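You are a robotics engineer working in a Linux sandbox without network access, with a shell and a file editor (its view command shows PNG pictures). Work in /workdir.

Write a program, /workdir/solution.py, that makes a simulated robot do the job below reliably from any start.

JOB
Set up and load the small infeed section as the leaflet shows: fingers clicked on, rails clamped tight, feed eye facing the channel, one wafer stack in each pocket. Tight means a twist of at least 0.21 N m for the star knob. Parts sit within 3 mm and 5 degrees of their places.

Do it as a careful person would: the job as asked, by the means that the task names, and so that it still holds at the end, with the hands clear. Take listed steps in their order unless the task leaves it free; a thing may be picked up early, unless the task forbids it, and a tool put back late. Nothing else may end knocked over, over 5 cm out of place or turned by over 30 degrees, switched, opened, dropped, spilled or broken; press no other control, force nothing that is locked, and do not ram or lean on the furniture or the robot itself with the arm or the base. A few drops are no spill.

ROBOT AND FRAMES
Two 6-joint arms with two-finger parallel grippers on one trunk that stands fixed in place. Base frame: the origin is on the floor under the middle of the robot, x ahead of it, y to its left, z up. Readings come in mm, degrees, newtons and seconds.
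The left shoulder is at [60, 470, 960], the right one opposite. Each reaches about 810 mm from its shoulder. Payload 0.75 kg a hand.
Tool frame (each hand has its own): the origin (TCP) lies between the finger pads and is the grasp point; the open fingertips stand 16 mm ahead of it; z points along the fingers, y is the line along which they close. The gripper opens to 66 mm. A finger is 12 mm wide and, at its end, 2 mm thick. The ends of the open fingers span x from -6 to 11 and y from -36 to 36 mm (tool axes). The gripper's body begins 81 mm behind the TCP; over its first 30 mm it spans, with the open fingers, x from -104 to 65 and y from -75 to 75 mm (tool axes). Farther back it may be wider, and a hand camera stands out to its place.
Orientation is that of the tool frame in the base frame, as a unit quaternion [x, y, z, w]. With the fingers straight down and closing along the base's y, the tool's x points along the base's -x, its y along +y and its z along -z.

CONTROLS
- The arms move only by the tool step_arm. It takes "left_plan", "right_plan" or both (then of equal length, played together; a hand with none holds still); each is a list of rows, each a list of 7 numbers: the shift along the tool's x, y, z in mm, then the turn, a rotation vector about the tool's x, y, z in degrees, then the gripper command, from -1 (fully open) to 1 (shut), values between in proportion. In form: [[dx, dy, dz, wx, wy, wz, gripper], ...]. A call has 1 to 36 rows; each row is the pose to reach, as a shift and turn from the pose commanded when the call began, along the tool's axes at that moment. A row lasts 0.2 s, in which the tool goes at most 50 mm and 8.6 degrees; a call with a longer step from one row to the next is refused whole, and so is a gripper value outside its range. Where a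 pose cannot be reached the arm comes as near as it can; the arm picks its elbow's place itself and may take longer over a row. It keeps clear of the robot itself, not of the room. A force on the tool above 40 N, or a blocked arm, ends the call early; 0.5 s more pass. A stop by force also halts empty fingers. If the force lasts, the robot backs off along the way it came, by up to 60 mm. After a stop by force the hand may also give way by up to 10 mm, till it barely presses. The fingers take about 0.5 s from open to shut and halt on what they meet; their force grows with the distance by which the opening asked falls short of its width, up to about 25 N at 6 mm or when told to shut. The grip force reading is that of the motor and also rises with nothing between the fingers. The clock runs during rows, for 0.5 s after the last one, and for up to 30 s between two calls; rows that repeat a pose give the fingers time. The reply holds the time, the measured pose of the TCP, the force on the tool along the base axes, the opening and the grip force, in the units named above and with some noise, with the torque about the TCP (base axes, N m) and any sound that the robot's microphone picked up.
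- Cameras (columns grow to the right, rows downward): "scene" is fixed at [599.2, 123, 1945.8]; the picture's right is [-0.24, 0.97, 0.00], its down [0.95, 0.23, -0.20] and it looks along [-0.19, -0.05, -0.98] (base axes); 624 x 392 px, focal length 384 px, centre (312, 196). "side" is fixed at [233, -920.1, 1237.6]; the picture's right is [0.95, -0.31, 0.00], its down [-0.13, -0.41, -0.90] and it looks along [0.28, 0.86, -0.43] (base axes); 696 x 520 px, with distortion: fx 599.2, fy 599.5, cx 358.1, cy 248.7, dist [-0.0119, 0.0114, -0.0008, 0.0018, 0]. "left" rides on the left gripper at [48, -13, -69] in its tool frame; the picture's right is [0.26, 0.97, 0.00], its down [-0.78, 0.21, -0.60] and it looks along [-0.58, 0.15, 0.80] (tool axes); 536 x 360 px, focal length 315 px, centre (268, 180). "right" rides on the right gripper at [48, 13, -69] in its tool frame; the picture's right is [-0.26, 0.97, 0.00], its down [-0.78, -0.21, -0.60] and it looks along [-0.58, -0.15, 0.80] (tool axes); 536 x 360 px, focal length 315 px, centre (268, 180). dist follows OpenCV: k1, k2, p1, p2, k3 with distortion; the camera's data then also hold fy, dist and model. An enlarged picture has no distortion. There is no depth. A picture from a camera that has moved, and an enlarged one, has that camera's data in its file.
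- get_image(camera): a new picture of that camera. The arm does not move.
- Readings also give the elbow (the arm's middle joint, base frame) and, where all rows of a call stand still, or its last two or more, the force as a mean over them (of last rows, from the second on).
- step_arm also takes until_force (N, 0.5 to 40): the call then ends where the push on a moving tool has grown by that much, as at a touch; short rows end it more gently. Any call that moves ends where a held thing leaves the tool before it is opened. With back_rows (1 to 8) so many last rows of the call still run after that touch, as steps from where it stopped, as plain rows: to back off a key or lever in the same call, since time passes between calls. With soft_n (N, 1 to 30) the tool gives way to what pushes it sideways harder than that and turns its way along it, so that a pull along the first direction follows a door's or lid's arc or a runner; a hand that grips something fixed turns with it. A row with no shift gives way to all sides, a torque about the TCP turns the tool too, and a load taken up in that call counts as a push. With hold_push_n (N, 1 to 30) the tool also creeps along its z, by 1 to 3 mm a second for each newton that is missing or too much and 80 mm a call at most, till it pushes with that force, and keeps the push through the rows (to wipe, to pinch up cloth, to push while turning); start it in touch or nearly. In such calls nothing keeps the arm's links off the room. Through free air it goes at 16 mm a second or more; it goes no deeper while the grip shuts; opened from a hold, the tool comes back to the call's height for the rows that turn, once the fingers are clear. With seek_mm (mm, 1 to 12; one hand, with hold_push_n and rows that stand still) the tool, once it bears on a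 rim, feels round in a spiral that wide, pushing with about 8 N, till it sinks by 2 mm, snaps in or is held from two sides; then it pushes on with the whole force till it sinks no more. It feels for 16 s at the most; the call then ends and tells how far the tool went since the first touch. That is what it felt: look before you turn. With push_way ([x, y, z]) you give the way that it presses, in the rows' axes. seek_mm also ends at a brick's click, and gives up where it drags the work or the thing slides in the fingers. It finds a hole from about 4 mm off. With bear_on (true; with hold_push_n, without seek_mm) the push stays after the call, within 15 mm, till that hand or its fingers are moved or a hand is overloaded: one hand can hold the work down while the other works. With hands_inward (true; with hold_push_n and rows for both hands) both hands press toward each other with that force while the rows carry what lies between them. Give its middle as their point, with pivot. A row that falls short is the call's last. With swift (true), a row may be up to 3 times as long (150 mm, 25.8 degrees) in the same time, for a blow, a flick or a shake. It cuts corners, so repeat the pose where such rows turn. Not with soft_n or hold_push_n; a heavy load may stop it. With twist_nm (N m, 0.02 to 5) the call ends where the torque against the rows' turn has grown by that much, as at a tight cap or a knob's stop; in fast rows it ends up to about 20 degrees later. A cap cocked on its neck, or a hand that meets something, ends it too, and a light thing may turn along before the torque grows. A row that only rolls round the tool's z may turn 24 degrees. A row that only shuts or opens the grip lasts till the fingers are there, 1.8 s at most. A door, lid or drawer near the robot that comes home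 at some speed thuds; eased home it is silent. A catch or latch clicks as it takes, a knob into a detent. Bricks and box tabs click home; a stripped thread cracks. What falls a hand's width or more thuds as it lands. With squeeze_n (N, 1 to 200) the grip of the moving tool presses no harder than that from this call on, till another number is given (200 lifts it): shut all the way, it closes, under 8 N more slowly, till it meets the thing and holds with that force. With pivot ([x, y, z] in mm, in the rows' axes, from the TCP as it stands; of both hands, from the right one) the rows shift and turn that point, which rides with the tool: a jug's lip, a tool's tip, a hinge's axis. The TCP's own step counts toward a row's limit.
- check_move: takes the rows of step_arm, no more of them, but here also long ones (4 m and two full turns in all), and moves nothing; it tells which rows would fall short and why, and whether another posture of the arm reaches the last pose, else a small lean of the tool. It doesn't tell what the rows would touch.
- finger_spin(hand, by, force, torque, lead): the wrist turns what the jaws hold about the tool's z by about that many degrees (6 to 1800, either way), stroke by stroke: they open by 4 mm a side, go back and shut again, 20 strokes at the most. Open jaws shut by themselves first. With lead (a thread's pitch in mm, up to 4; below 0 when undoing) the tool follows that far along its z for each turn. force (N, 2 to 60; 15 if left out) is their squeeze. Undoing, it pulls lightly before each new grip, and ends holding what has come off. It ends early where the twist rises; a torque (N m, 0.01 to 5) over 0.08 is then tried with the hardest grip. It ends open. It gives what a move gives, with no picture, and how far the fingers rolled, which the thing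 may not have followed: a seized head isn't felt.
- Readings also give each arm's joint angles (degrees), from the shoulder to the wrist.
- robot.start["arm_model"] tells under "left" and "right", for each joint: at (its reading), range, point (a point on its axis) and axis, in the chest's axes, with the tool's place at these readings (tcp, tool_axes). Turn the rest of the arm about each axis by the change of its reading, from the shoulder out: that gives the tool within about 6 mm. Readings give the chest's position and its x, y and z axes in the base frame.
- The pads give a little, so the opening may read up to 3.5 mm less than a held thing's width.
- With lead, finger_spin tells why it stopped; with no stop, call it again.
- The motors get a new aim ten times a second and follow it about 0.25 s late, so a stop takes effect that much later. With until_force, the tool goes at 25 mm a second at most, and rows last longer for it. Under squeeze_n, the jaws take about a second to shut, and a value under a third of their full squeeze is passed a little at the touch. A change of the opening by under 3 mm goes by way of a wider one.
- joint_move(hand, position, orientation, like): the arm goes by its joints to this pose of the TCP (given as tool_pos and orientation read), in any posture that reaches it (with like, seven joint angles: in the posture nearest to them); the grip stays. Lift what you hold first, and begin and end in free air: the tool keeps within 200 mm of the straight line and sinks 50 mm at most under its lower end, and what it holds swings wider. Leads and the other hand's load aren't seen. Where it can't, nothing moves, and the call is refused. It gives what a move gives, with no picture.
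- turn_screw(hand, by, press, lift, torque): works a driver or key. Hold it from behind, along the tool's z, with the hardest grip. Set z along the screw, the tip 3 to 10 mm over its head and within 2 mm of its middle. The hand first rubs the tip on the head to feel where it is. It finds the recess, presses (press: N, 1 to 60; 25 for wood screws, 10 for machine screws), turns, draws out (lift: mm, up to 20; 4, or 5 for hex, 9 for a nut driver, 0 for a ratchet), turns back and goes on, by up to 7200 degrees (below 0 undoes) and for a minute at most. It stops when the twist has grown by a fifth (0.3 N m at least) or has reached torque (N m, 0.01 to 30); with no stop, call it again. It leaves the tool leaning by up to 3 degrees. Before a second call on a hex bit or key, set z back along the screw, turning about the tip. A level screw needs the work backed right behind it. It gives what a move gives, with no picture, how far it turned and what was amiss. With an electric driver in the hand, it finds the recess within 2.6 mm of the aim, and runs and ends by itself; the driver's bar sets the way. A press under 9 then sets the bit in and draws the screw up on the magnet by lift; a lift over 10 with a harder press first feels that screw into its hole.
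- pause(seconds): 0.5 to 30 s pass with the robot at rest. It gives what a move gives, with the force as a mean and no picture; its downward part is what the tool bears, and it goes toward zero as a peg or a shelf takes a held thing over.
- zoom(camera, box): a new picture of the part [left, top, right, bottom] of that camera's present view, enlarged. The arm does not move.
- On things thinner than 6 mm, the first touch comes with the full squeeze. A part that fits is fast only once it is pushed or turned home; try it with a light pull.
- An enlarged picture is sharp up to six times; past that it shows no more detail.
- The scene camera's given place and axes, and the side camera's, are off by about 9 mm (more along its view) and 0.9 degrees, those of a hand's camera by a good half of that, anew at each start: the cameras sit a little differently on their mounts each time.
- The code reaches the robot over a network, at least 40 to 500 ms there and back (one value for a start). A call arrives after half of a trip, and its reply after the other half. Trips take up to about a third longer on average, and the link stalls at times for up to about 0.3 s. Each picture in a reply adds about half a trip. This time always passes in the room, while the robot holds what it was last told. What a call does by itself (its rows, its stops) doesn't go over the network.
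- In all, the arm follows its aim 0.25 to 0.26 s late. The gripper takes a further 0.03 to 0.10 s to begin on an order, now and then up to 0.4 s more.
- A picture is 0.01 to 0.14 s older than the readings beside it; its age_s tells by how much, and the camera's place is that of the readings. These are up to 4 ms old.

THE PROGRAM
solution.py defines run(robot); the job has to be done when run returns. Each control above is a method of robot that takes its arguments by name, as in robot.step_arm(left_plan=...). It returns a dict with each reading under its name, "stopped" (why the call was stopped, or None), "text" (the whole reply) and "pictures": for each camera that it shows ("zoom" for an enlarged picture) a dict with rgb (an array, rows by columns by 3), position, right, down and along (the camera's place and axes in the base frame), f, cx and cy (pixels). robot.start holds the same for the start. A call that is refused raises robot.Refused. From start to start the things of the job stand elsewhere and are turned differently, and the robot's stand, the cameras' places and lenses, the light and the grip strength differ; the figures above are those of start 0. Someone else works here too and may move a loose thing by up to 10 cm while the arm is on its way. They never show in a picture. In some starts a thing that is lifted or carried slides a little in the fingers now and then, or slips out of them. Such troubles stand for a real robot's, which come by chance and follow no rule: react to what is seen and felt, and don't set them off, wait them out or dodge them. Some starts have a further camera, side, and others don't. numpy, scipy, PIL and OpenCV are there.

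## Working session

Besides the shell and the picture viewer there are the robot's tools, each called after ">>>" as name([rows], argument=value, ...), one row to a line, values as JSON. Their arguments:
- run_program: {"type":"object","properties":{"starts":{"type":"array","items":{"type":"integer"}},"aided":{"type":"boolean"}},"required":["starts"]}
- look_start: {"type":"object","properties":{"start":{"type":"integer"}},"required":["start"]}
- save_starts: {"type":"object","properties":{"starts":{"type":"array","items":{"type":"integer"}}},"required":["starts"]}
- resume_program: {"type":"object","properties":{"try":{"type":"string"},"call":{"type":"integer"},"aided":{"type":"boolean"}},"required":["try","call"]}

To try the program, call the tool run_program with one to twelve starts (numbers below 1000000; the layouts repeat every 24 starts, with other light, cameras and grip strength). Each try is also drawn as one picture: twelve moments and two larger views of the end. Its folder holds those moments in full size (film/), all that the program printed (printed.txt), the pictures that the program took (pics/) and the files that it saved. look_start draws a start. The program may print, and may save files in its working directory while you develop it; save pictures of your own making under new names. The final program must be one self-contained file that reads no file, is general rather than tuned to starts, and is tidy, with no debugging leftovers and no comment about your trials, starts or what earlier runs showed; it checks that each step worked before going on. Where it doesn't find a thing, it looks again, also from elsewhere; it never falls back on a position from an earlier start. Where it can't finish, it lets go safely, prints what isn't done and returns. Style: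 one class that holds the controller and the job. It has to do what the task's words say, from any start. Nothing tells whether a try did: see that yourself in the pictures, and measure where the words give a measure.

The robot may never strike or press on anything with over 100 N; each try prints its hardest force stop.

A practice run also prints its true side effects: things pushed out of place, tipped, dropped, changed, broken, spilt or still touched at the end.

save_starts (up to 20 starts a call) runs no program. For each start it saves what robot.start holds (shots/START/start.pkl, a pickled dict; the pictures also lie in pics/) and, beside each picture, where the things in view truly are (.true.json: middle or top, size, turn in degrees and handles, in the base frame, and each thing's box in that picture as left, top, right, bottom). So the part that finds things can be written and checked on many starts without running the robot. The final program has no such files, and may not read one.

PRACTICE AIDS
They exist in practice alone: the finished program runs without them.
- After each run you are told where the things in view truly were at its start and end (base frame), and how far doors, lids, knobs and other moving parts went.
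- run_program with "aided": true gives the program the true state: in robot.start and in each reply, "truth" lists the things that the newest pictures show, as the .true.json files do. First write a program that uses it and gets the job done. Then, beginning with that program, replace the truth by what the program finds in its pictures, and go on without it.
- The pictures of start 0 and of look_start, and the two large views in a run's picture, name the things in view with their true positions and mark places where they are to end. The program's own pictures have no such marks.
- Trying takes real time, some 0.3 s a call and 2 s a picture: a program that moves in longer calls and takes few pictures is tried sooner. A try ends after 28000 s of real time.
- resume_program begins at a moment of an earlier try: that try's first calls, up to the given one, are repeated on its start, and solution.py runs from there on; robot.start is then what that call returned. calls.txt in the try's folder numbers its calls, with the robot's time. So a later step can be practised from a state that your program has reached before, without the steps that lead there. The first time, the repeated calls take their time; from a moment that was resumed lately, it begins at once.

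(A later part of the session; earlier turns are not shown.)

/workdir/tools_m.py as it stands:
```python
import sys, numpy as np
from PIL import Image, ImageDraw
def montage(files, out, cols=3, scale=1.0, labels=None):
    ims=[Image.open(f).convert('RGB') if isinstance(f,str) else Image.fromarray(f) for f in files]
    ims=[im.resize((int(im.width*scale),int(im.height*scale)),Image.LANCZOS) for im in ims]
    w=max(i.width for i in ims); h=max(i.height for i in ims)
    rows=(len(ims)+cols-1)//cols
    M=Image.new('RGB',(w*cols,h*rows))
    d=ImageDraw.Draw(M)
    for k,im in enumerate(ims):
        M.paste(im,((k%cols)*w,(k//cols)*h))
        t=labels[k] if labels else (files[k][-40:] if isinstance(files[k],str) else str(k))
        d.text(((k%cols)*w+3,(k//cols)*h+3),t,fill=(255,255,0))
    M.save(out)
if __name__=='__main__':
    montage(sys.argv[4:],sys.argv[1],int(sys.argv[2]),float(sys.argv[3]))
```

```bash
cd /workdir && for s in 15; do grep -v "\['stops so far: [0-9]*, the hardest at [0-9]* N'\]" runs/021_start$s/out.txt | sed -n '/^bed /,$p' | grep -v '^   bed\|^   locate' | cut -c1-170 ; done; cat src/b_arm.py
```

```text
bed [79 172] [505.5  22.7 740.2] yaw -0.8 tilt 0.0 leaflet [181.89 113.87  -0.2 ] [array([ 0.45, -0.25,  0.05,  1.15, -1.78,  0.48]), array([-0.84,  0.11, -0.18, -0.47,  
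CHECKPOINT ['2 x finger not in place', '2 x rail not in place', '1 x knob not in place', '1 x eye not in place', '2 x stack not in place'] 79 172.3
 ROUTE [79 172] finger [320. 300. 765.] left tilt 30 head 1 w 15.0 -> 0 [505.  23. 795.] tilt 30 head 89 [0.07 0.85]
  take [85 190] [(13.9, 32.9, array([-0.4, -0.1, -0.4,  0. ,  0.1, -0.1]))]
   held v029 13.9 0.90 [ 0.2 -0.1 -0.6  0.3 -0.1 -0.2] 0.88 [ 0.3 -0.1 -0.7  0.4 -0.2 -0.2] TRUE d [ 0.5 -7.3 -0. ] -0.5 t0
  lower [94 206] True (array([ 0.3, -0.4, 18.4]), -0.4) -> (array([ 0.2, -0.5,  1.7]), -1.2)
   ! [95 207] ['heard: snap']
  click [95 207] True 1 (array([ 0.1, -0.4,  0.9]), 8.3)
CHECKPOINT ['1 x finger not in place', '2 x rail not in place', '1 x knob not in place', '1 x eye not in place', '2 x stack not in place'] 99 214.5
 ROUTE [99 214] finger [321. 384. 764.] left tilt 45 head 34 w 15.0 -> 1 [504. -55. 795.] tilt 45 head 89 [0.79 3.04]
  take [107 232] [(13.8, 33.5, array([ 0. , -0.1, -0.4, -0. , -0.1, -0. ]))]
   held v033 13.8 0.84 [ 0.4 -0.  -0.9 -0.2  0.1  0.4] 0.85 [ 0.7 -0.1 -1.3 -0.5  0.2  0.6] TRUE d [-0.2 -7.9  0.5] -1.4 t0
  lower [116 249] True (array([-0.2, -0.7, 19.6]), -1.6) -> (array([ 0.3, -0.2,  3.9]), -1.1)
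   ! [118 251] ['heard: snap']
  click [118 251] True 2 (array([ 0.1, -0.2,  0.8]), 7.1)
CHECKPOINT ['2 x rail not in place', '1 x knob not in place', '1 x eye not in place', '2 x stack not in place'] 122 257.6
  take [140 297] [(39.6, 32.7, array([ 0.4,  0.2, -0.5, -0. , -0. ,  0.2])), (39.6, 33.0, array([ 0.7,  1.4,  0.4, -0.2, -0. ,  0. ]))]
   held v038 39.6 0.91 [-0.6  0.1  0.3  0.2 -0.2  0.1] 0.91 [-0.7  0.1  0.3  0.2 -0.2  0.1] TRUE d [ 0.3 -7.5  0.1] -0.8 t1
   held v040 39.6 0.96 [-0.5 -0.1 -0.5 -0.2  0.7  0.1] 0.88 [-0.3 -0.2 -1.6 -0.3  1.6 -0.1] TRUE d [-0.7 -8.  -1.1] -0.7 t0
  lower [152 320] True (array([-0.4, -0.3, 31.4]), -4.2) (array([-0.1, -0.2, 30.8]), -4.0) -> (array([-0.5, -0.3,  0.6]), 2.4) (array([-0.7, -0.3,  0.7]), -1.7)
CHECKPOINT ['1 x rail not in place', '1 x knob not in place', '1 x eye not in place', '2 x stack not in place'] 158 328.1
  take [176 371] [(39.8, 32.4, array([-1.2,  0.6, -1.3, -0.1,  0. , -0. ])), (39.6, 32.8, array([ 0.1,  0.2,  0.5,  0. , -0. , -0.3]))]
   held v046 39.8 0.90 [ 1.3  0.1  1.1 -0.1 -0.   0.1] 0.90 [ 1.4  0.1  1.1 -0.1 -0.1  0.1] TRUE d [ 0.3 -7.   0.4] -0.9 t0
   held v048 39.6 0.91 [ 0.4 -0.2 -0.   0.2 -0.5  0.1] 0.93 [ 0.4 -0.2 -0.   0.3 -0.6  0.1] TRUE d [ 0.3 -7.6  1.6] -0.8 t0
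  lower [191 396] True (array([-0.3, -0.3, 32.8]), -4.7) (array([-0.7, -0.5, 30.9]), -2.7) -> (array([ 0.5, -0.7,  0.9]), -3.3) (array([-0.9, -0.9,  0.7]), -0.7)
CHECKPOINT ['1 x knob not in place', '1 x eye not in place', '2 x stack not in place'] 197 403.8
 ROUTE [197 404] knob [419. 488. 753.] left tilt 0 head 5 w 29.5 -> 0 [554. 178. 817.] tilt 0 head 128 [0.22 0.81]
  take [204 422] [(28.6, 32.6, array([-0.9,  0.1, -0.2,  0.1, -0.2, -0. ]))]
   held v053 28.6 0.91 [ 0.6  0.6 -1.  -0.2  0.2  0.1] 0.91 [ 0.7  0.6 -1.1 -0.2  0.2  0.1] 
  lower [210 435] True (array([ 0. ,  0.3, 13. ]), -2.7) -> (array([ 0.2, -0.4,  8.3]), -6.0)
   swing [211 439] 0..103 -> 103 pace 7.0 z 84.1 [ 0.8 -0.5  0.2] 28.6 32.8 0.04
CHECKPOINT ['1 x eye not in place', '2 x stack not in place', '1 x knob not tight'] 215 445.1
   swing [228 470] 25..309 -> 309 pace 20.0 z 84.9 [-0.1 -0.7 -0.8] 28.9 21.8 -0.05
   swing [232 481] 0..309 -> 309 pace 20.0 z 83.8 [-1.5 -0.7 -3.2] 28.9 22.2 0.07
   swing [236 492] 0..309 -> 309 pace 20.0 z 82.8 [-0.5 -0.8 -1.5] 28.9 20.9 0.0
   swing [240 503] 0..309 -> 309 pace 20.0 z 81.7 [-0.2 -0.6 -0.4] 28.9 21.9 0.03
   swing [244 515] 0..309 -> 309 pace 20.0 z 80.6 [-0.3 -0.5 -2.3] 28.9 21.5 0.02
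   swing [248 526] 0..309 -> 309 pace 20.0 z 79.5 [-1.4 -0.7 -0.7] 28.9 21.5 0.07
   ! [252 538] ['stopped in row 16 (left hand): the torque grew by the amount asked; the commanded pose is now the measured one']
   swing [253 539] 0..309 -> 273 pace 20.0 z 78.5 [-2.3 -2.5 -3.2] 28.9 18.3 0.15
   ! [257 544] ['stopped in row 3 (left hand): the torque grew by the amount asked; the commanded pose is now the measured one']
   swing [258 545] 273..309 -> 275 pace 2.5 z 78.5 [ 0.2 -0.8  0.9] 28.6 33.5 0.0
   ! [262 550] ['stopped in row 4 (left hand): the torque grew by the amount asked; the commanded pose is now the measured one']
   swing [263 551] 275..309 -> 279 pace 2.5 z 78.5 [ 0.4 -0.4 -0. ] 28.9 33.0 0.0
CHECKPOINT ['1 x eye not in place', '2 x stack not in place'] 267 557.4
 ROUTE [267 557] eye [616. 325. 756.] left tilt 10 head -20 w 18.8 -> None [365.  63. 757.] tilt 10 head -75 [0.51 0.02]
  take [273 577] [(17.8, 33.0, array([ 0.2,  0.1, -0.3, -0.1, -0. ,  0.3]))]
  lower [276 586] True (array([ 0.6, -0.9, 13.1]), -1.4) -> (array([ 0.3, -0.6,  0.7]), -1.3)
 ROUTE [278 590] eye [365.  63. 757.] right tilt 52 head 15 w 27.4 -> 0 [591. -18. 820.] tilt 52 head -1 [1.03 3.23]
  take [288 615] [(27.2, 33.0, array([-1.7, -0.5, -0.3,  0.3, -0.2,  0.1]))]
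   held v060 27.0 0.89 [ 0.4 -0.1 -0.9 -0.3  0.8 -0.8] 0.90 [ 0.4  0.2 -1.1 -1.8  0.9 -1.6] 
  lower [296 628] False (array([-0.3,  1. , 11.9]), -1.1) -> (array([0.8, 1.6, 6.8]), 2.8)
   held v062 27.0 0.88 [ 0.1  0.1 -0.1 -0.7  0.2 -0.2] 0.90 [ 0.2  0.3 -0.8 -1.3  3.2 -0.6] 
  lower [304 638] False (array([-1.5,  1.1,  8.2]), -3.3) -> (array([0.4, 2.5, 7.8]), -0.8)
   held v064 27.0 0.86 [ 0.   0.1 -0.  -0.5 -0.  -0.1] 0.88 [ 0.  -0.1 -0.1 -1.8  0.  -0.7] 
  lower [312 648] False (array([ 0.2, -0.2, 14.4]), -0.8) -> (array([1.1, 0.9, 8. ]), -0.2)
   held v066 27.0 0.87 [-0.   0.1  0.  -0.1  0.  -0. ] 0.90 [-0.  -0.1  0.  -1.2  0.  -0.4] 
  lower [320 658] True (array([-0.6, -0.6,  6.9]), -2.1) -> (array([0.4, 0.9, 3.7]), 0.4)
   ! [321 659] ['heard: snap']
  click [321 659] True 1 (array([0.2, 0.3, 0.3]), 7.6)
CHECKPOINT ['2 x stack not in place'] 325 665.7
 ROUTE [325 666] stack [ 289. -504.  764.] right tilt 6 head 3 w 52.0 -> None [366. -47. 765.] tilt 12 head 120 [0.   0.09]
  take [334 694] [(50.7, 6.5, array([-0.3, -0.4, -0.1,  0.1, -0.1,  0.1]))]
  lower [337 704] True (array([-1. , -0.6,  9.4]), -2.7) -> (array([ 0.6,  0.8, -0.2]), -0.2)
 ROUTE [339 708] stack [366. -47. 765.] left tilt 18 head -60 w 52.0 -> 0 [506.  62. 809.] tilt 36 head 179 [0.01 4.26]
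  take [348 731] [(51.0, 3.5, array([-0.6,  0.2, -0.4, -0.1, -0.1,  0. ]))]
   held v071 51.0 0.87 [ 0.3  0.3  0.2 -0.2  0.1  0.8] 0.87 [ 0.2  0.3 -0.   0.2  1.   1.6] TRUE d [-0.2 -8.   0.6] -1.5 t54
  lower [358 753] True (array([ 0.3, -0.4, 37.6]), -1.7) -> (array([-0.2,  0.7,  0.4]), -2.0)
CHECKPOINT ['1 x stack not in place'] 362 758.5
 ROUTE [362 758] stack [ 478. -346.  764.] right tilt 12 head 53 w 52.0 -> 1 [505. -16. 809.] tilt 72 head 179 [1.02 6.44]
  take [369 781] [(50.8, 3.8, array([-0.9, -0.3,  0.8,  0.4, -0.2, -0.1]))]
   held v075 50.8 0.85 [ 0.6 -0.1  1.1 -0.2  0.4 -0.2] 0.87 [ 0.1 -0.1  1.4 -0.6  1.3 -0.7] TRUE d [ 0.8 -6.8  0.3] -0.9 t60
  lower [379 801] True (array([ 0.2, -0.3, 39.2]), 1.4) -> (array([ 0.3,  0.5, -0.2]), -3.0)
({'joint_move': (5, 4), 'step_arm': (283, 602), 'get_image': (37, 27), 'zoom': (59, 37)}, 746, 75) [384 815]
16:43:17 []
# ---------------------------------------------------------------------------- the arms

HANDS = {"left": -1, "right": 1}
JOINT_LIMITS = np.array([[-170, -98, 20, -168, 8, -164], [170, 69, 172, 168, 123, 164]])
JOINT_AXES = "zyyzyz"
LINKS = [shift(), shift(), shift(59.55, 0, 300), shift(z=300), shift(), shift(z=199.7)]
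LINK_MASSES = [(0.0, (0, 0, 0)), (0.8, (10, 0, 200)), (0.32, (0, 0, 105)), (0.42, (0, 0, -50)), (0.12, (0, 0, 47)),
               (0.75, (-15, 0, -110))]
CAMERA_MOUNTS = {"left": nudge([47.9, -12.6, -69.4, -31.17, -23.99, 72.40]),
                 "right": nudge([47.6, 12.5, -70.1, -25.70, -33.37, 100.77])}
# Likely size of an arm's errors: its joints' zeros, their flex for each N m, the tool's pose, the camera's pose.
ERROR_SIZES = np.r_[1.2, 1.2, 1.2, 3, 3, 3, 0.01, 0.04, 0.1, 0.4, 0.5, 0.3, [1.2] * 3, [0.6] * 3, 3, 3, 6, [0.4] * 3]
PAD = np.array([3.0, 0.0, 8.0])  # the point between the jaws at which they hold best
GIVE = np.array([0.3, 0.27, 0.22, 2.0, 0.8, 2.0])  # degrees by which each joint yields to 1 N m


def shoulder(hand):
    return np.array([60.0, -470.0 * HANDS[hand], 960.0])


def link_frames(hand, joints):
    """The frame of each link; the last one is the tool's."""
    frames = [shift(*shoulder(hand))]
    for link, axis, angle in zip(LINKS, JOINT_AXES, joints):
        frames.append(frames[-1] @ link @ turn(axis, angle * (HANDS[hand] if axis == "z" else 1)))
    return frames[1:]


def tool_pose(hand, joints):
    return link_frames(hand, joints)[-1]


def joints_for(hand, pose):
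    """Joint angles, elbow up, for a tool pose or an array of them. Beyond reach, the arm points there stretched."""
    x, y, z = (pose[..., :3, 3] - LINKS[5][2, 3] * pose[..., :3, 2] - shoulder(hand)).T
    upper, fore, crank = np.linalg.norm(LINKS[2][:3, 3]), LINKS[3][2, 3], np.arctan2(*LINKS[2][[0, 2], 3])
    bend = np.arccos(np.clip((x * x + y * y + z * z - upper ** 2 - fore ** 2) / (2 * upper * fore), -1, 0.993))
    lean = np.arctan2(np.hypot(x, y), z) - np.arctan2(fore * np.sin(bend), upper + fore * np.cos(bend))
    swing, pitch = np.arctan2(y, x), lean + bend
    east, north, up = (pose[..., k, :3].T for k in range(3))
    out, side = np.cos(swing) * east + np.sin(swing) * north, np.cos(swing) * north - np.sin(swing) * east
    front, along = np.cos(pitch) * out - np.sin(pitch) * up, np.sin(pitch) * out + np.cos(pitch) * up
    return np.array([HANDS[hand] * swing, lean - crank, bend + crank, HANDS[hand] * np.arctan2(side[2], front[2]),
                     np.arccos(np.clip(along[2], -1, 1)), HANDS[hand] * np.arctan2(along[1], -along[0])]).T / RAD


def joint_room(joints):
    """How far the joints are from their nearest limit."""
    return np.minimum(joints - JOINT_LIMITS[0], JOINT_LIMITS[1] - joints).min(-1)


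def joint_lines(hand, frames):
    axes = [HANDS[hand] * frame[:3, 2] if axis == "z" else frame[:3, 1] for frame, axis in zip(frames, JOINT_AXES)]
    return np.array([frame[:3, 3] for frame in frames]), np.array(axes)


def joint_rates(hand, joints):
    """The tool's shift and turn, in base axes, for one degree of each joint."""
    frames = link_frames(hand, joints)
    origins, axes = joint_lines(hand, frames)
    return np.r_[np.cross(axes, frames[-1][:3, 3] - origins).T * RAD, axes.T]


def weight_torques(hand, joints):
    frames = link_frames(hand, joints)
    origins, axes = joint_lines(hand, frames)
    masses = np.array([mass for mass, _ in LINK_MASSES])[:, None]
    moments = masses * [apply(frame, middle) for frame, (_, middle) in zip(frames, LINK_MASSES)]
    levers = np.cumsum(moments[::-1], 0)[::-1] - np.cumsum(masses[::-1], 0)[::-1] * origins
    return (axes * np.cross(levers, -9.81e-3 * UP)).sum(1)


def dead_band(hand, joints):
    """A joint rests anywhere in a band round its command: the band's middle (the sag) and its half width."""
    torques = weight_torques(hand, joints)
    return (torques * [0, 0.184, 0.1, 0.7, 0.33, 0],
            np.array([0.13, 0.5 + 0.085 * abs(torques[1]), 0.37, 0.17, 0.24, 0.17]))


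def jaw_lines(opening):
    """The jaws' edges that the hand's own camera sees, in the tool frame."""
    lines = ([[-17, 4.25, -28], [-1.5, -0.05, 14.9], [8.2, 0.07, 15.15]], [[8.2, 1.8, 15.15], [16.95, 20.55, -28]],
             [[-7.1, 4.3, -28], [2, 1.85, -2.5], [7.1, 4.3, -28]])
    return joined(*(outline((np.array(line) + [0, opening / 2, 0]) * [1, side, 1], -UP, False)
                    for line in lines for side in (-1, 1)))


def jaw_bodies(opening):
    blade = np.r_[rectangle((-1.5, 8.2), (0, 1.8), 15.2), rectangle((-17, 18), (4.2, 20.6), -28),
                  rectangle((-29, 21), (7.3, 26), -60)]
    knuckle = drum(10, 5, 27, (17.5, -47), 12)[:, [0, 2, 1]]
    return [(body + [0, opening / 2, 0]) * [1, side, 1] for body in (blade, knuckle) for side in (-1, 1)]


def hand_points(hand, opening):
    """Points all over the hand, in the tool frame, for an opening or an array of them."""
    return (HAND + np.multiply.outer(np.asarray(opening) / 2, np.outer(JAW_SIDES, [0, 1, 0]))) * [1, HANDS[hand], 1]


JAW = np.r_[skin(jaw_bodies(0)[1::2], 9), skin([np.r_[rectangle((-1.5, 8.2), (0, 1.8), 15.2),
                                                      rectangle((-7, 11.6), (1.5, 8.4), 0)]], 5)]
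PALM = skin([box((-28, 21), 75, (-96, -72)), box((-36, 16), 36, (-140, -96)), drum(35, -235, -140, count=8),
             apply(CAMERA_MOUNTS["right"], box(11.5, 8, (-17, -1.5))),
             apply(shift(-81, 0, -114.5) @ turn("y", 25), box(23, 22, 14))], 12)
HAND = np.r_[JAW, JAW * [1, -1, 1], PALM]
JAW_SIDES = np.repeat([1, -1, 0], [len(JAW), len(JAW), len(PALM)])
```

```bash
cd /workdir && cat src/cd_planning.py src/e2_choosing.py
```

```text
# ---------------------------------------------------------------------------- room and reach

MAP_CORNER, MAP_SIZE = np.array([0, -760]), np.array([1050, 1520])
MARGINS = (0, 2, 3, 5, 8, 22)
MARGIN_COSTS = np.array([40, 8, 4, 2, 1, 0.5])
SLACKS = np.array([14, 10, 6])  # by which the jaws may open wider than what they are to hold
DETOUR_COST = 7.0  # of setting a part down to take it anew
HOPELESS = 150.0


def height_map(bodies):
    """The height of the highest of these bodies over each square millimetre; rows go with y."""
    heights = np.full(MAP_SIZE[::-1], TABLE, np.float32)
    for corners, planes in zip(bodies.corners, bodies.planes):
        cells = np.rint(corners[:, :2] - MAP_CORNER).astype(np.int32)
        low, high = np.clip([cells.min(0), cells.max(0) + 1], 0, MAP_SIZE)
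        region = heights[low[1]:high[1], low[0]:high[0]]
        if region.size:
            inside = np.zeros(region.shape, np.uint8)
            cv2.fillConvexPoly(inside, cv2.convexHull((cells - low).astype(np.int32)), 1)
            x, y = (np.arange(low[k], high[k]) + MAP_CORNER[k] for k in (0, 1))
            top = np.min([-(a * x + b * y[:, None] + d) / c for a, b, c, d in planes if c > 0.1], axis=0)
            region[:] = np.maximum(region, inside * top)
    return heights


def ground_of(bodies):
    """Height maps of the bodies, grown by each of the margins; only the widest also keeps off the table."""
    heights = height_map(joined(bodies, SHOULDERS))
    grown = [cv2.dilate(heights, np.ones((2 * margin + 1,) * 2, np.uint8)) for margin in MARGINS]
    return cv2.merge([layer + np.float32(0.7 * margin) * ((layer > TABLE) | (margin == MARGINS[-1]))
                      for layer, margin in zip(grown, MARGINS)])


def under(ground, points):
    cells = np.clip(np.rint(points[..., :2]) - MAP_CORNER, 0, MAP_SIZE - 1).astype(int)
    return ground[cells[..., 1], cells[..., 0]]


def lack(ground, points):
    """By how much these points would have to rise to keep each of the margins."""
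    return (under(ground, points) - points[..., 2:]).max(-2)


def pose_costs(arm, ground, tools, openings, stretch=0.0):
    """How awkward each tool pose is, for want of reach or of room."""
    joints = joints_for(arm.name, tools @ inverse(nudge(arm.errors[12:18]))) - arm.errors[:6]
    room = joint_room(joints) + stretch
    costs = np.where(room > 0, 4 * ramp(room, 16, 0) ** 2 + 4 * ramp(room, 3, 0) + 3 * (1 + tools[:, 2, 2]) ** 2, np.inf)
    costs += 0.6 * ((joints[:, [3, 5]] / 150) ** 2).sum(1)
    able = np.flatnonzero(room > 0)
    points = hand_points(arm.name, np.broadcast_to(openings, len(tools))[able])
    short = lack(ground, points @ tools[able, :3, :3].transpose(0, 2, 1) + tools[able, None, :3, 3])
    costs[able] += ramp(short, 0, 3) @ MARGIN_COSTS + 15 * np.maximum(short[:, 0] - 3, 0)
    return costs


def holds(arm, ground, kind, pose, grips):
    """For each grip, the cost and the tool pose of the arm's best way to hold a part that has this pose."""
    tools = (pose @ np.array(kind.turns))[:, None] @ np.array([g.pose for g in grips])
    openings = np.broadcast_to([g.width + SLACKS[-1] for g in grips], tools.shape[:2])
    slant = abs(tools[..., 2, 1])
    level = (slant < 0.52) & (tools[..., 2, 2] < -0.3)
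    costs = np.full(level.shape, np.inf)
    costs[level] = pose_costs(arm, ground, tools[level], openings[level]) + 5 * slant[level]
    best = costs.argmin(0), np.arange(len(grips))
    return costs[best] + [g.cost / 2 for g in grips], tools[best]


def strokes(arm, ground, pose, grips):
    """For each grip, the angle and the first tool pose of the arm's widest clockwise stroke on a knob."""
    notches = np.array([turn("z", -k * NOTCH / 2) for k in range(28)])
    tools = (pose @ notches)[:, None] @ np.array([g.pose for g in grips])
    costs = [pose_costs(arm, ground, shift(z=z) @ tools.reshape(-1, 4, 4), KNOB_OPENING) for z in (0, KNOB.clear)]
    free = (np.max(costs, 0) < 8).reshape(len(notches), -1)
    runs = np.cumprod([np.roll(free, -k, 0) for k in range(len(notches))], 0).sum(0)
    return np.maximum(runs.max(0) - 1, 0) // 2 * NOTCH, tools[runs.argmax(0), np.arange(len(grips))]


def screwed(knob, angle):
    return knob @ turn("z", -angle) @ shift(z=-THREAD * angle / 360)


def way_out(tool, length):
    """The tool's pose after it has risen by so much along the faces of its jaws."""
    return shift(*length * unit(UP - tool[2, 1] * tool[:3, 1])) @ tool


def is_gripped(arm, kind):
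    return arm.opening > min(g.width for g in kind.grips) - 4.5


def is_true(part, bed):
    """Whether a part stands true in its place; a knob may still be high on its stud."""
    off = inverse(bed @ part.kind.places[part.place]) @ part.pose
    return np.hypot(*off[:2, 3]) < 2.6 and (part.kind is KNOB or abs(wrap(heading(off[:, 0]), 180)) < 4.5)


def free_spots(ground, kind, spots, wish, count):
    """A few spots, out of those given and near the point `wish`, where a part can stand clear of all else."""
    heights = under(ground[..., 0], spots[:, None] + np.concatenate([ring(r, 0) for r in range(4, 70, 4)]))
    heights = heights.reshape(len(spots), -1, 24) - spots[:, None, 2:]
    rings = int(np.linalg.norm(kind.points[:, :2], axis=1).max() + 8) // 4
    level = abs(heights[:, :rings]).max((1, 2)) < 1.5
    costs = np.linalg.norm((spots - wish)[:, :2], axis=1) + 200 * (heights > 15).mean((1, 2)) + spots[:, 2]
    chosen = []
    for spot in spots[level][np.argsort(costs[level])]:
        if len(chosen) < count and all(np.linalg.norm(spot - other) > 70 for other in chosen):
            chosen.append(spot)
    return chosen


    # ------------------------------------------------------------------------ choosing what to do

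    def open_places(self, kind):
        taken = [part.place for part in self.parts if part.kind is kind]
        return [place for place in range(len(kind.places)) if place not in taken]

    def ways(self, kind, pose, grips):
        """The costs and tool poses, by arm and grip, of holding a part that has this pose."""
        costs, tools = zip(*(holds(arm, self.ground, kind, pose, grips) for arm in self.arms))
        return SimpleNamespace(costs=np.array(costs), tools=np.array(tools), place=None)

    def ways_at(self, kind, place, grips):
        """Likewise for a part in its place, where a knob is also to be turned."""
        pose = self.bed @ kind.places[place]
        ways = self.ways(kind, pose, grips)
        if kind is KNOB:
            ways.angles, ways.tools = map(np.array, zip(*(strokes(arm, self.ground, pose, grips) for arm in self.arms)))
            ways.costs = 250 / (ways.angles + 1)
        ways.costs[:, len(kind.grips):], ways.place = np.inf, place
        return ways

    def stops(self, kind, grips, near, count, fallen=False):
        """Ways to set a part down in the open, on the table or on the bare deck."""
        spots = grid(self.bed[:3, 3] - [100, 0, 0], (150, 470), 10).reshape(-1, 3)
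        spots = np.r_[spots[spots[:, 0] > self.front], apply(self.bed, grid([-42, 0, DECK], (0, 240), 10)[0])]
        yaws = range(0, 360, 15) if fallen or kind is EYE else kind.yaws
        return [self.ways(kind, shift(*spot) @ turn("z", yaw) @ rest, grips)
                for spot in free_spots(self.ground, kind, spots, near, count)
                for rest in (kind.rests if fallen else kind.rests[:1]) for yaw in yaws]

    def awkwardness(self, part, things):
        self.ground = ground_of(things)
        return self.ways(part.kind, part.pose, part.kind.grips + part.kind.rough_grips).costs.min()

    def obstacle(self, part):
        """The loose part, if there is one, that keeps the hands from this one."""
        cost = self.awkwardness(part, self.things(part))
        for other in self.parts if cost > 15 else ():
            if (other.place is None and other.kind is not RAIL and np.linalg.norm((other.pose - part.pose)[:3, 3]) < 180
                    and self.awkwardness(part, self.things(part, other)) < cost - 8
                    and self.awkwardness(other, self.things(other)) < cost - 8):
                return other
        return None

    def choose(self, kind):
        """The next place to fill, and the loose part that suits it best with the other places in mind."""
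        parts, places = self.loose(kind), self.open_places(kind)
        self.ground = ground_of(self.things())
        ends = [self.ways_at(kind, place, kind.grips).costs for place in places]
        table = np.zeros((len(places), len(parts)))
        for k, part in enumerate(parts):
            self.ground = ground_of(self.things(part))
            start = self.ways(kind, part.pose, kind.grips).costs
            table[:, k] = [min((start + end).min(), start.min() + end.min() + DETOUR_COST, HOPELESS) for end in ends]
            table[0, k] += min(start.min(), HOPELESS) + 5 * part.trouble
        return parts[linear_sum_assignment(table)[1][0]], places[0]

    def route(self, part, place):
        """The first leg of the part's best way to its place or, with no place, to where it is easy to take."""
        kind = part.kind
        self.ground = ground_of(self.things(part))
        rough = self.ways(kind, part.pose, kind.rough_grips).costs.min(0)
        grips = kind.grips + [kind.rough_grips[k] for k in np.argsort(rough)[:8]]
        start = self.ways(kind, part.pose, grips)
        if place is None:
            ends = self.stops(kind, grips, [400, np.sign(part.pose[1, 3]) * 450, TABLE], 2)
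            costs = np.array([ways.costs + ways.costs.min() for ways in ends])
        else:
            ends = [self.ways_at(kind, place, grips)]
            if (start.costs + ends[0].costs).min() > start.costs.min() + ends[0].costs.min() + DETOUR_COST:
                ends += self.stops(kind, grips, [380, (self.bed @ kind.places[place])[1, 3] / 3, TABLE], 3)
                ends += self.stops(kind, grips, [400, part.pose[1, 3], TABLE], 1, part.fallen)
            costs = np.array([ways.costs for ways in ends])
            further = np.r_[0, np.full(len(ends) - 1, np.inf)][:, None, None]
            for _ in range(3):
                further[1:] = DETOUR_COST + (costs[1:] + (costs + further).min(0)).min((1, 2), keepdims=True)
            costs += further
        totals = start.costs + costs
        if totals.min() > HOPELESS:
            raise RuntimeError(f"there is no way to bring a {kind.name} to its place")
        stop, hand, k = np.unravel_index(totals.argmin(), totals.shape)
        part.pose, goal = (ways.tools[hand, k] @ inverse(grips[k].pose) for ways in (start, ends[stop]))
        return SimpleNamespace(arm=self.arms[hand], grip=grips[k], goal=goal, place=ends[stop].place,
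                               costs=(start.costs[hand, k], ends[stop].costs[hand, k]))

    def rail_grips(self, part, place):
        """For each arm, the cost and the grip of its best way to hold the rail by its own end."""
        self.ground = ground_of(self.things(part))
        goal = self.bed @ RAIL.places[place]
        part.pose = nearest([part.pose @ flip for flip in FLIPS], goal)
        choices = []
        for arm, flip in zip(self.arms, FLIPS[::3]):
            grips = [SimpleNamespace(pose=flip @ g.pose, width=g.width, cost=g.cost) for g in RAIL.grips]
            costs = sum(holds(arm, self.ground, RAIL, pose, grips)[0] for pose in (part.pose, goal))
            costs += 0.3 * holds(arm, self.ground, RAIL, lifted(part.pose, RAIL_LANE), grips)[0]
            choices.append((costs.min(), grips[costs.argmin()]))
        return choices
```

```bash
cd /workdir && cat src/e1_survey.py; sed -n '449,453p' runs/021_start1/calls.txt | cut -c1-300
```

```text
    # ------------------------------------------------------------------------ finding the things

    def things(self, *without):
        """All that is known to stand about, in base axes."""
        parts = [part for part in self.parts if not any(part is other for other in without)]
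        return joined(PLATFORM, placed(BED, self.bed), self.leaflet,
                      *(placed(part.kind.shape, part.pose) for part in parts))

    def loose(self, kind):
        return [part for part in self.parts if part.kind is kind and part.place is None]

    def missing(self, kind):
        return len(kind.places) - sum(part.kind is kind for part in self.parts)

    def find_bed(self):
        """Finds the bed, calibrates both arms on it, and gives the views that were taken."""
        for camera, swing in (("scene", 0), ("scene", -80), ("left", 45), ("right", 45)):
            for arm in self.arms:
                self.rest(arm, swing)
            view = view_of(self.robot.get_image(camera=camera)["pictures"][camera])
            view.pose = view.read
            self.bed = self.bed_guess = rough_bed(view)
            self.sightings, self.doubt = [], np.diag(self.error_sizes ** 2)
            for arm in self.arms:
                arm.errors, arm.resting = np.zeros(24), swing <= 0
            views = []
            for arm in self.arms:
                self.leaflet = placed(LEAFLET_ROOM, self.bed)
                self.ground = ground_of(joined(self.things(), PARTS_ROOM))
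                views += self.calibrate(arm)
            if len(views) == 12 and np.median([seen.misfit for seen in self.sightings]) < 30:
                for view in views:
                    view.pose = self.tool(view.arm, view.joints) @ self.mount(view.arm)
                    self.sight_table(view)
                return views
        raise RuntimeError("the infeed bed was not found")

    def tour(self, targets, away, points, facing, worth):
        """Goes from view to view, each time to that which shows most of the points still worth a look."""
        choices, shows, visited = [], [], []
        for arm in self.arms:
            self.set_jaws([arm], 66, 0)
            view = copy.copy(arm.wide)
            view.covered = silhouette(view, jaw_bodies(66), inverse(self.mount(arm)), 3.0)
            cv2.rectangle(view.covered, (0, 0), tuple(view.size.tolist()), 1, 36)
            bodies = joined(PLATFORM, placed(BED_BULK, self.bed)).planes
            for pose in (pose for target in targets for pose in self.viewpoints(arm, target, away)):
                view.pose = pose @ self.mount(arm)
                rays = view.pose[:3, 3] - points
                choices.append((arm, pose))
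                shows.append(shown(view, points, bodies) * ramp(np.linalg.norm(rays, axis=1) / away, 1.9, 1.4)
                             * ramp((unit(rays) * facing).sum(1), 0.3, 0.75))
        while choices:
            gains = [(show @ worth) * (0.3 if is_near(pose, visited) else 1) * (0.6 if arm.resting else 1)
                     / (1 + abs(joints_for(arm.name, pose) - arm.joints).max() / 400)
                     for show, (arm, pose) in zip(shows, choices)]
            (arm, pose), show = choices.pop(np.argmax(gains)), shows.pop(np.argmax(gains))
            visited.append(pose)
            worth = worth * (1 - 0.85 * show)
            self.travel(arm, pose)
            view = self.look(arm)
            self.sight_bed(view)
            view.pose = self.tool(arm) @ self.mount(arm)
            yield view

    def find_leaflet(self, views):
        """Finds the leaflet, which the hands have to keep clear of, in all views so far and a few more."""
        points = grid(apply(self.bed, [170, 0, 40]), (40, 300), 40).reshape(-1, 3)
        targets = apply(self.bed, [[150, y, 40] for y in (-150, 0, 150)])
        spots = grid(apply(self.bed, [240, 0, 4]), (110, 160), 6).reshape(-1, 3)
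        bed = placed(BED_BULK, self.bed)
        for count, view in enumerate(self.tour(targets, 400, points, unit(UP - [1, 0, 0]), np.ones(len(points)))):
            views.append(view)
            if count % 2 == 0:
                continue
            for each in views:
                each.hue = each.arm.hue
                each.covered |= silhouette(each, bed.corners, inverse(each.pose), 3.0)
            pose = likely_poses([(v, fresh_colour(v, LEAFLET, bed), ()) for v in views], LEAFLET, spots, slack=6)[0][1]
            fits = [refine(v, LEAFLET.shape, inverse(v.pose) @ pose, spread(3, 1)) for v in views]
            if sum(fit.support * fit.count for fit in fits) > 0.55 * sum(fit.count for fit in fits) + 20:
                self.leaflet = placed(LEAFLET_STAND, pose)
                return
            if count > 4:
                self.leaflet = placed(LEAFLET_ROOM, self.bed @ shift(x=60))
                return

    def screens(self, view, part, things):
        """The bodies that may hide some of the part, in the camera's axes."""
        return [planes @ view.pose for planes in things.planes
                if hidden(part.pose[None, :3, 3], view.pose[:3, 3], [planes - [0, 0, 0, part.kind.radius + 8]])[0]]

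    def locate(self, arm, part):
        """Fits the part anew in an enlarged picture; tells whether it was there."""
        kind, things = part.kind, self.things(part)
        at = part.pose[:3, 3]
        if kind is RAIL:
            camera = inverse(self.tool(arm) @ self.mount(arm))
            at = max(apply(part.pose, [[-205, 0, 0], [205, 0, 0]]), key=lambda end: unit(apply(camera, end))[2])
        view = self.look(arm, at, 90 if kind.radius < 30 else 170)
        fresh, screens = fresh_colour(view, kind, things), self.screens(view, part, things)
        guesses = [part.pose]
        if kind is not RAIL and part.place is None:
            spots = grid([*at[:2], apply(part.pose, kind.points)[:, 2].min()], 9, 1.5).reshape(-1, 3)
            guesses += [pose for _, pose in likely_poses([(view, fresh, screens)], kind, spots, part.fallen)[:4]]
        fits = []
        for guess in guesses:
            upright = pose_of([0, 0, 0], inverse(guess))
            doubt = spread((3, 3, 2), (6, 6, 8), upright) if part.fallen else spread((3, 3, 0.6), (0.3, 0.3, 8), upright)
            if kind is RAIL:
                doubt = spread((4, 3, 0.6), (0.3, 0.1, 0.8)) * (9 if part.fallen else 1)
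            elif kind is KNOB and part.place is not None:
                doubt = spread((0.6, 0.6, 3), (0.5, 0.5, 14))
            guess = inverse(view.pose) @ guess
            fit = (refine(view, kind.shape, guess, doubt, screens=screens, reach=2.5 * view.f / abs(guess[2, 3]))
                   if fits else search(view, kind.shape, guess, doubt, screens))
            fits.append(judge(view, kind, fresh, fit, screens))
        best = max(fits, key=lambda fit: fit.merit + 0.04 * (fit is fits[0]))
        plain = kind is RAIL or shown(view, apply(view.pose @ best.pose, kind.points), things.planes).mean() > 0.4
        if best.merit < (0.4 if part.seen else 0.62 if plain else 1):
            return False
        part.seen = True
        part.pose = nearest([view.pose @ best.pose @ flip for flip in kind.looks], part.pose)
        if kind is EYE:
            turn_eye(view, part, things)
        return True

    def scan(self, view, middle, half, fallen):
        """Forgets the loose parts that the view shows to be gone, and notes the missing ones that it shows."""
        for part in [part for part in self.parts if part.place is None]:
            points = apply(part.pose, 0.5 * part.kind.points)
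            points = points[shown(view, points, self.things(part).planes)]
            bare = lookup(tints(view)["table"], pixels(view, apply(inverse(view.pose), points)))
            if bare.sum() > 0.6 * len(part.kind.points):
                self.forget(part)
        for kind in (RAIL, STACK, EYE, KNOB, FINGER):
            things = self.things()
            fresh = fresh_colour(view, kind, things)
            groups = np.array_split(grid(self.bed[:3, 3] - [195, 0, 0], (100, 200), 5).reshape(-1, 3), 4)
            if kind is not RAIL:
                groups = patches(view, kind, fresh, grid(middle, half, 2))[:20] if self.missing(kind) else []
            for spots in groups:
                if not self.missing(kind):
                    break
                part = SimpleNamespace(kind=kind, pose=shift(*spots.mean(0)), place=None, fallen=fallen, seen=False,
                                       votes=np.zeros(4), trouble=0, tight=False)
                sight = view, fresh, self.screens(view, part, things)
                score, part.pose = likely_poses([sight], kind, spots, fallen, 4.5 if kind is RAIL else 2.0)[0]
                if score > 0.3 and not clashes(part, things) and self.locate(view.arm, part):
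                    self.parts.append(part)
                    things = self.things()
                    fresh = fresh_colour(view, kind, things)

    def forget(self, part):
        self.parts = [other for other in self.parts if other is not part]

    def survey(self, near=None, fallen=False):
        """Looks for the missing parts, round the point `near` or else all over the table."""
        if near is None:
            middle, half, away, most = self.bed[:3, 3] - [20, 0, 0], np.array([290, 600]), 330, 18
            targets = grid(middle, (170, 440), 145).reshape(-1, 3)
        else:
            middle, half, away, most = np.array([*near[:2], TABLE]), np.array([150, 150]), 250, 4
            targets = np.r_[[middle], ring(70, TABLE, middle, 4)]
        self.ground = ground_of(joined(self.things(), PARTS_ROOM))
        points = grid(middle, half - 20, 25).reshape(-1, 3)
        worth = under(self.ground[..., 0], points) < TABLE + 60
        worth = worth * np.exp(-0.7 * (((points - middle)[:, :2] / half) ** 2).sum(1))
        for view in itertools.islice(self.tour(targets, away, points, UP, worth), most):
            self.scan(view, middle, half + (0 if near is None else 100), fallen)
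            if not any(map(self.missing, KINDS)):
                return

    def find_lens(self, part):
        """Looks at the eye's wide faces until it is plain which of them has the lens."""
        points = np.concatenate([apply(part.pose @ flip, LENS) for flip in FLIPS[::3]])
        facing = np.repeat([part.pose[:3, 0], -part.pose[:3, 0]], len(LENS), axis=0)
        self.ground = ground_of(self.things())
        views = self.tour([part.pose[:3, 3]], 230, points, facing, np.ones(len(points)))
        for _ in range(4):
            if part.votes[0] > 0.5 or (not part.fallen and part.votes[0] - part.votes[3] > 0.3):
                return
            view = next(views, None)
            if view:
                self.locate(view.arm, part)

449 1093.7 s step_arm
450 1096.0 s step_arm
451 1098.1 s step_arm
452 1100.7 s step_arm
453 1103.3 s step_arm
```

```bash
cd /workdir && cat show.sh; ./show.sh runs/021_start1 'v066*,v067*,v085*,v086*,v087*,v095*,v096*,v097*,v063*' 3 0.8; ls runs/021_start1/cp* runs/021_start7/cp* runs/021_start15/cp* | tr '\n' ' '
```

```text
#!/bin/bash
# show.sh rundir-or-'' pattern cols scale
cd /workdir; d=${1:-$(ls -d runs/* | tail -1)}
python -c "
import glob,os
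from tools_m import montage
fs=sorted(f for p in '$2'.split(',') for f in glob.glob('$d/'+p)); print(len(fs))
montage(fs,'tmp/m1.png',${3:-4},${4:-0.7},[os.path.basename(f) for f in fs])"
9
runs/021_start1/cp_110.pkl runs/021_start1/cp_144.pkl runs/021_start1/cp_181.pkl runs/021_start1/cp_219.pkl runs/021_start1/cp_239.pkl runs/021_start1/cp_285.pkl runs/021_start1/cp_349.pkl runs/021_start1/cp_401.pkl runs/021_start1/cp_422.pkl runs/021_start1/cp_88.pkl runs/021_start15/cp_122.pkl runs/021_start15/cp_158.pkl runs/021_start15/cp_197.pkl runs/021_start15/cp_215.pkl runs/021_start15/cp_267.pkl runs/021_start15/cp_325.pkl runs/021_start15/cp_362.pkl runs/021_start15/cp_79.pkl runs/021_start15/cp_99.pkl runs/021_start7/cp_100.pkl runs/021_start7/cp_123.pkl runs/021_start7/cp_170.pkl runs/021_start7/cp_191.pkl runs/021_start7/cp_237.pkl runs/021_start7/cp_273.pkl runs/021_start7/cp_297.pkl runs/021_start7/cp_382.pkl runs/021_start7/cp_405.pkl runs/021_start7/cp_437.pkl runs/021_start7/cp_86.pkl 
```

View /workdir/tmp/m1.png

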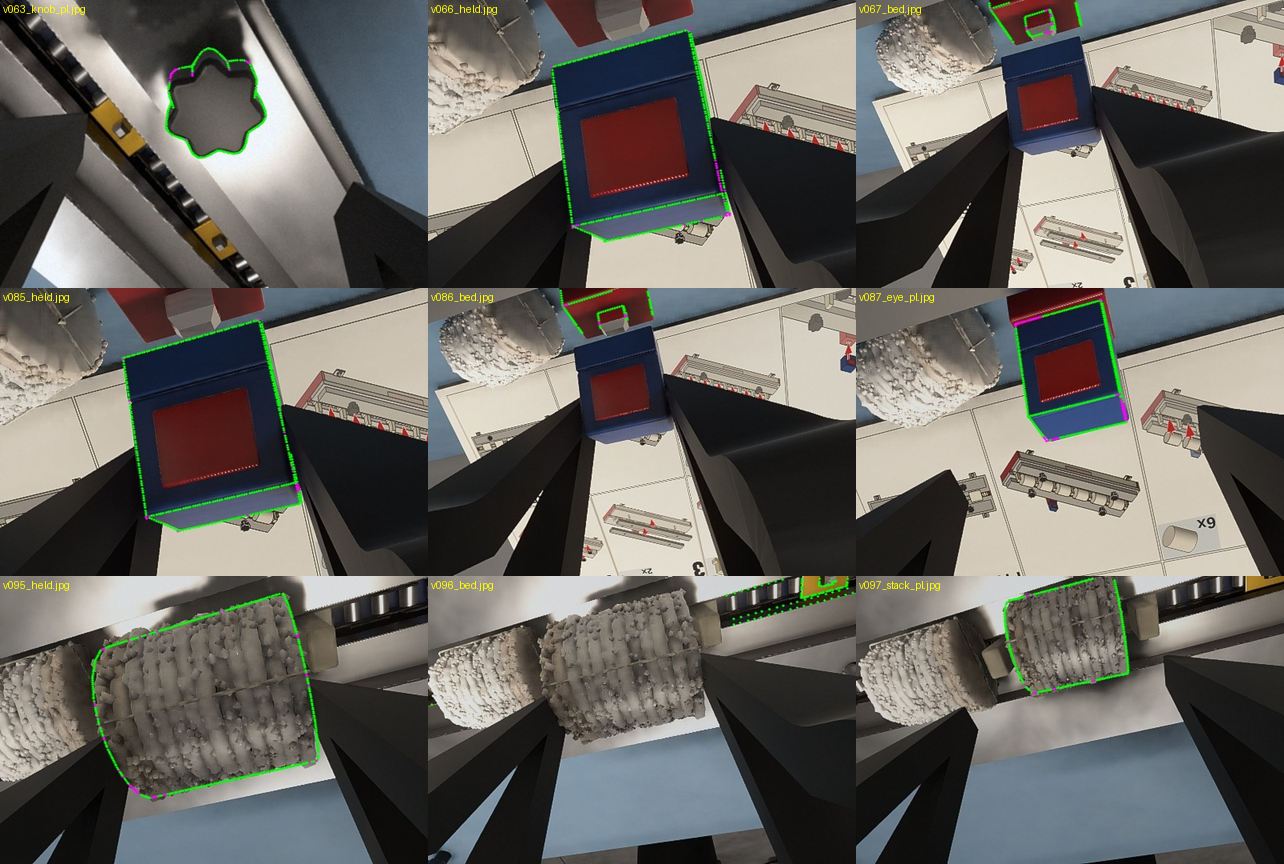

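```bash
cd /workdir && cat dev/ed.py; cat src/a_geometry.py | grep -n "^def " | tr '\n' ' '; sed -n '/^def distance/,/^def /p;/^def ring/,/^def /p;/^def nearest/,/^def /p' src/a_geometry.py
```

```text
def sub(path, old, new):
    path = '/workdir/src/' + path if '/' not in path else path
    s = open(path).read(); assert s.count(old) == 1, (path, old, s.count(old)); open(path, 'w').write(s.replace(old, new))
def cut(path, start, end, new):
    path = '/workdir/src/' + path if '/' not in path else path
    s = open(path).read(); assert s.count(start) == 1, (path, start, s.count(start)); a = s.index(start); b = s.index(end, a + 1) if end else len(s); open(path, 'w').write(s[:a] + new + s[b:])
23:def unit(v): 27:def wrap(angle, period=360.0): 31:def shift(x=0.0, y=0.0, z=0.0): 37:def turn(axis, angle): 46:def pose_of(position, axes): 52:def lifted(pose, height): 56:def inverse(pose): 60:def apply(pose, points): 64:def nudge(change): 70:def between(start, end): 76:def distance(start, end): 82:def adjoint(pose): 90:def spread(mm, degrees, about=None): 96:def heading(vector): 100:def angle_between(a, b): 104:def is_near(pose, others): 108:def nearest(poses, pose): 115:def box(x, y, z): 121:def ring(radius, z, centre=(0, 0), count=24): 126:def drum(radius, low, high, centre=(0, 0), count=24): 130:def solid(corners, bevel=0.0, creases=True, drawn=True, rough=0.2): 148:def outline(points, normal, closed=True): 155:def rectangle(x, y, z): 159:def joined(*shapes): 165:def placed(shape, pose): 173:def skin(bodies, step): def distance(start, end):
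    """How far apart two poses are, with a degree counted as 4 mm."""
    move = between(start, end)
    return max(np.linalg.norm(move[:3]), 4 * np.linalg.norm(move[3:]))


def adjoint(pose):
def nearest(poses, pose):
    """That one of the poses which is turned most like this one."""
    return max(poses, key=lambda other: (other[:3, :3] * pose[:3, :3]).sum())


# ---------------------------------------------------------------------------- shapes

def box(x, y, z):
def ring(radius, z, centre=(0, 0), count=24):
    angles = np.arange(count) * 2 * np.pi / count
    return np.c_[centre[0] + radius * np.cos(angles), centre[1] + radius * np.sin(angles), np.full(count, z)]


def drum(radius, low, high, centre=(0, 0), count=24):
```

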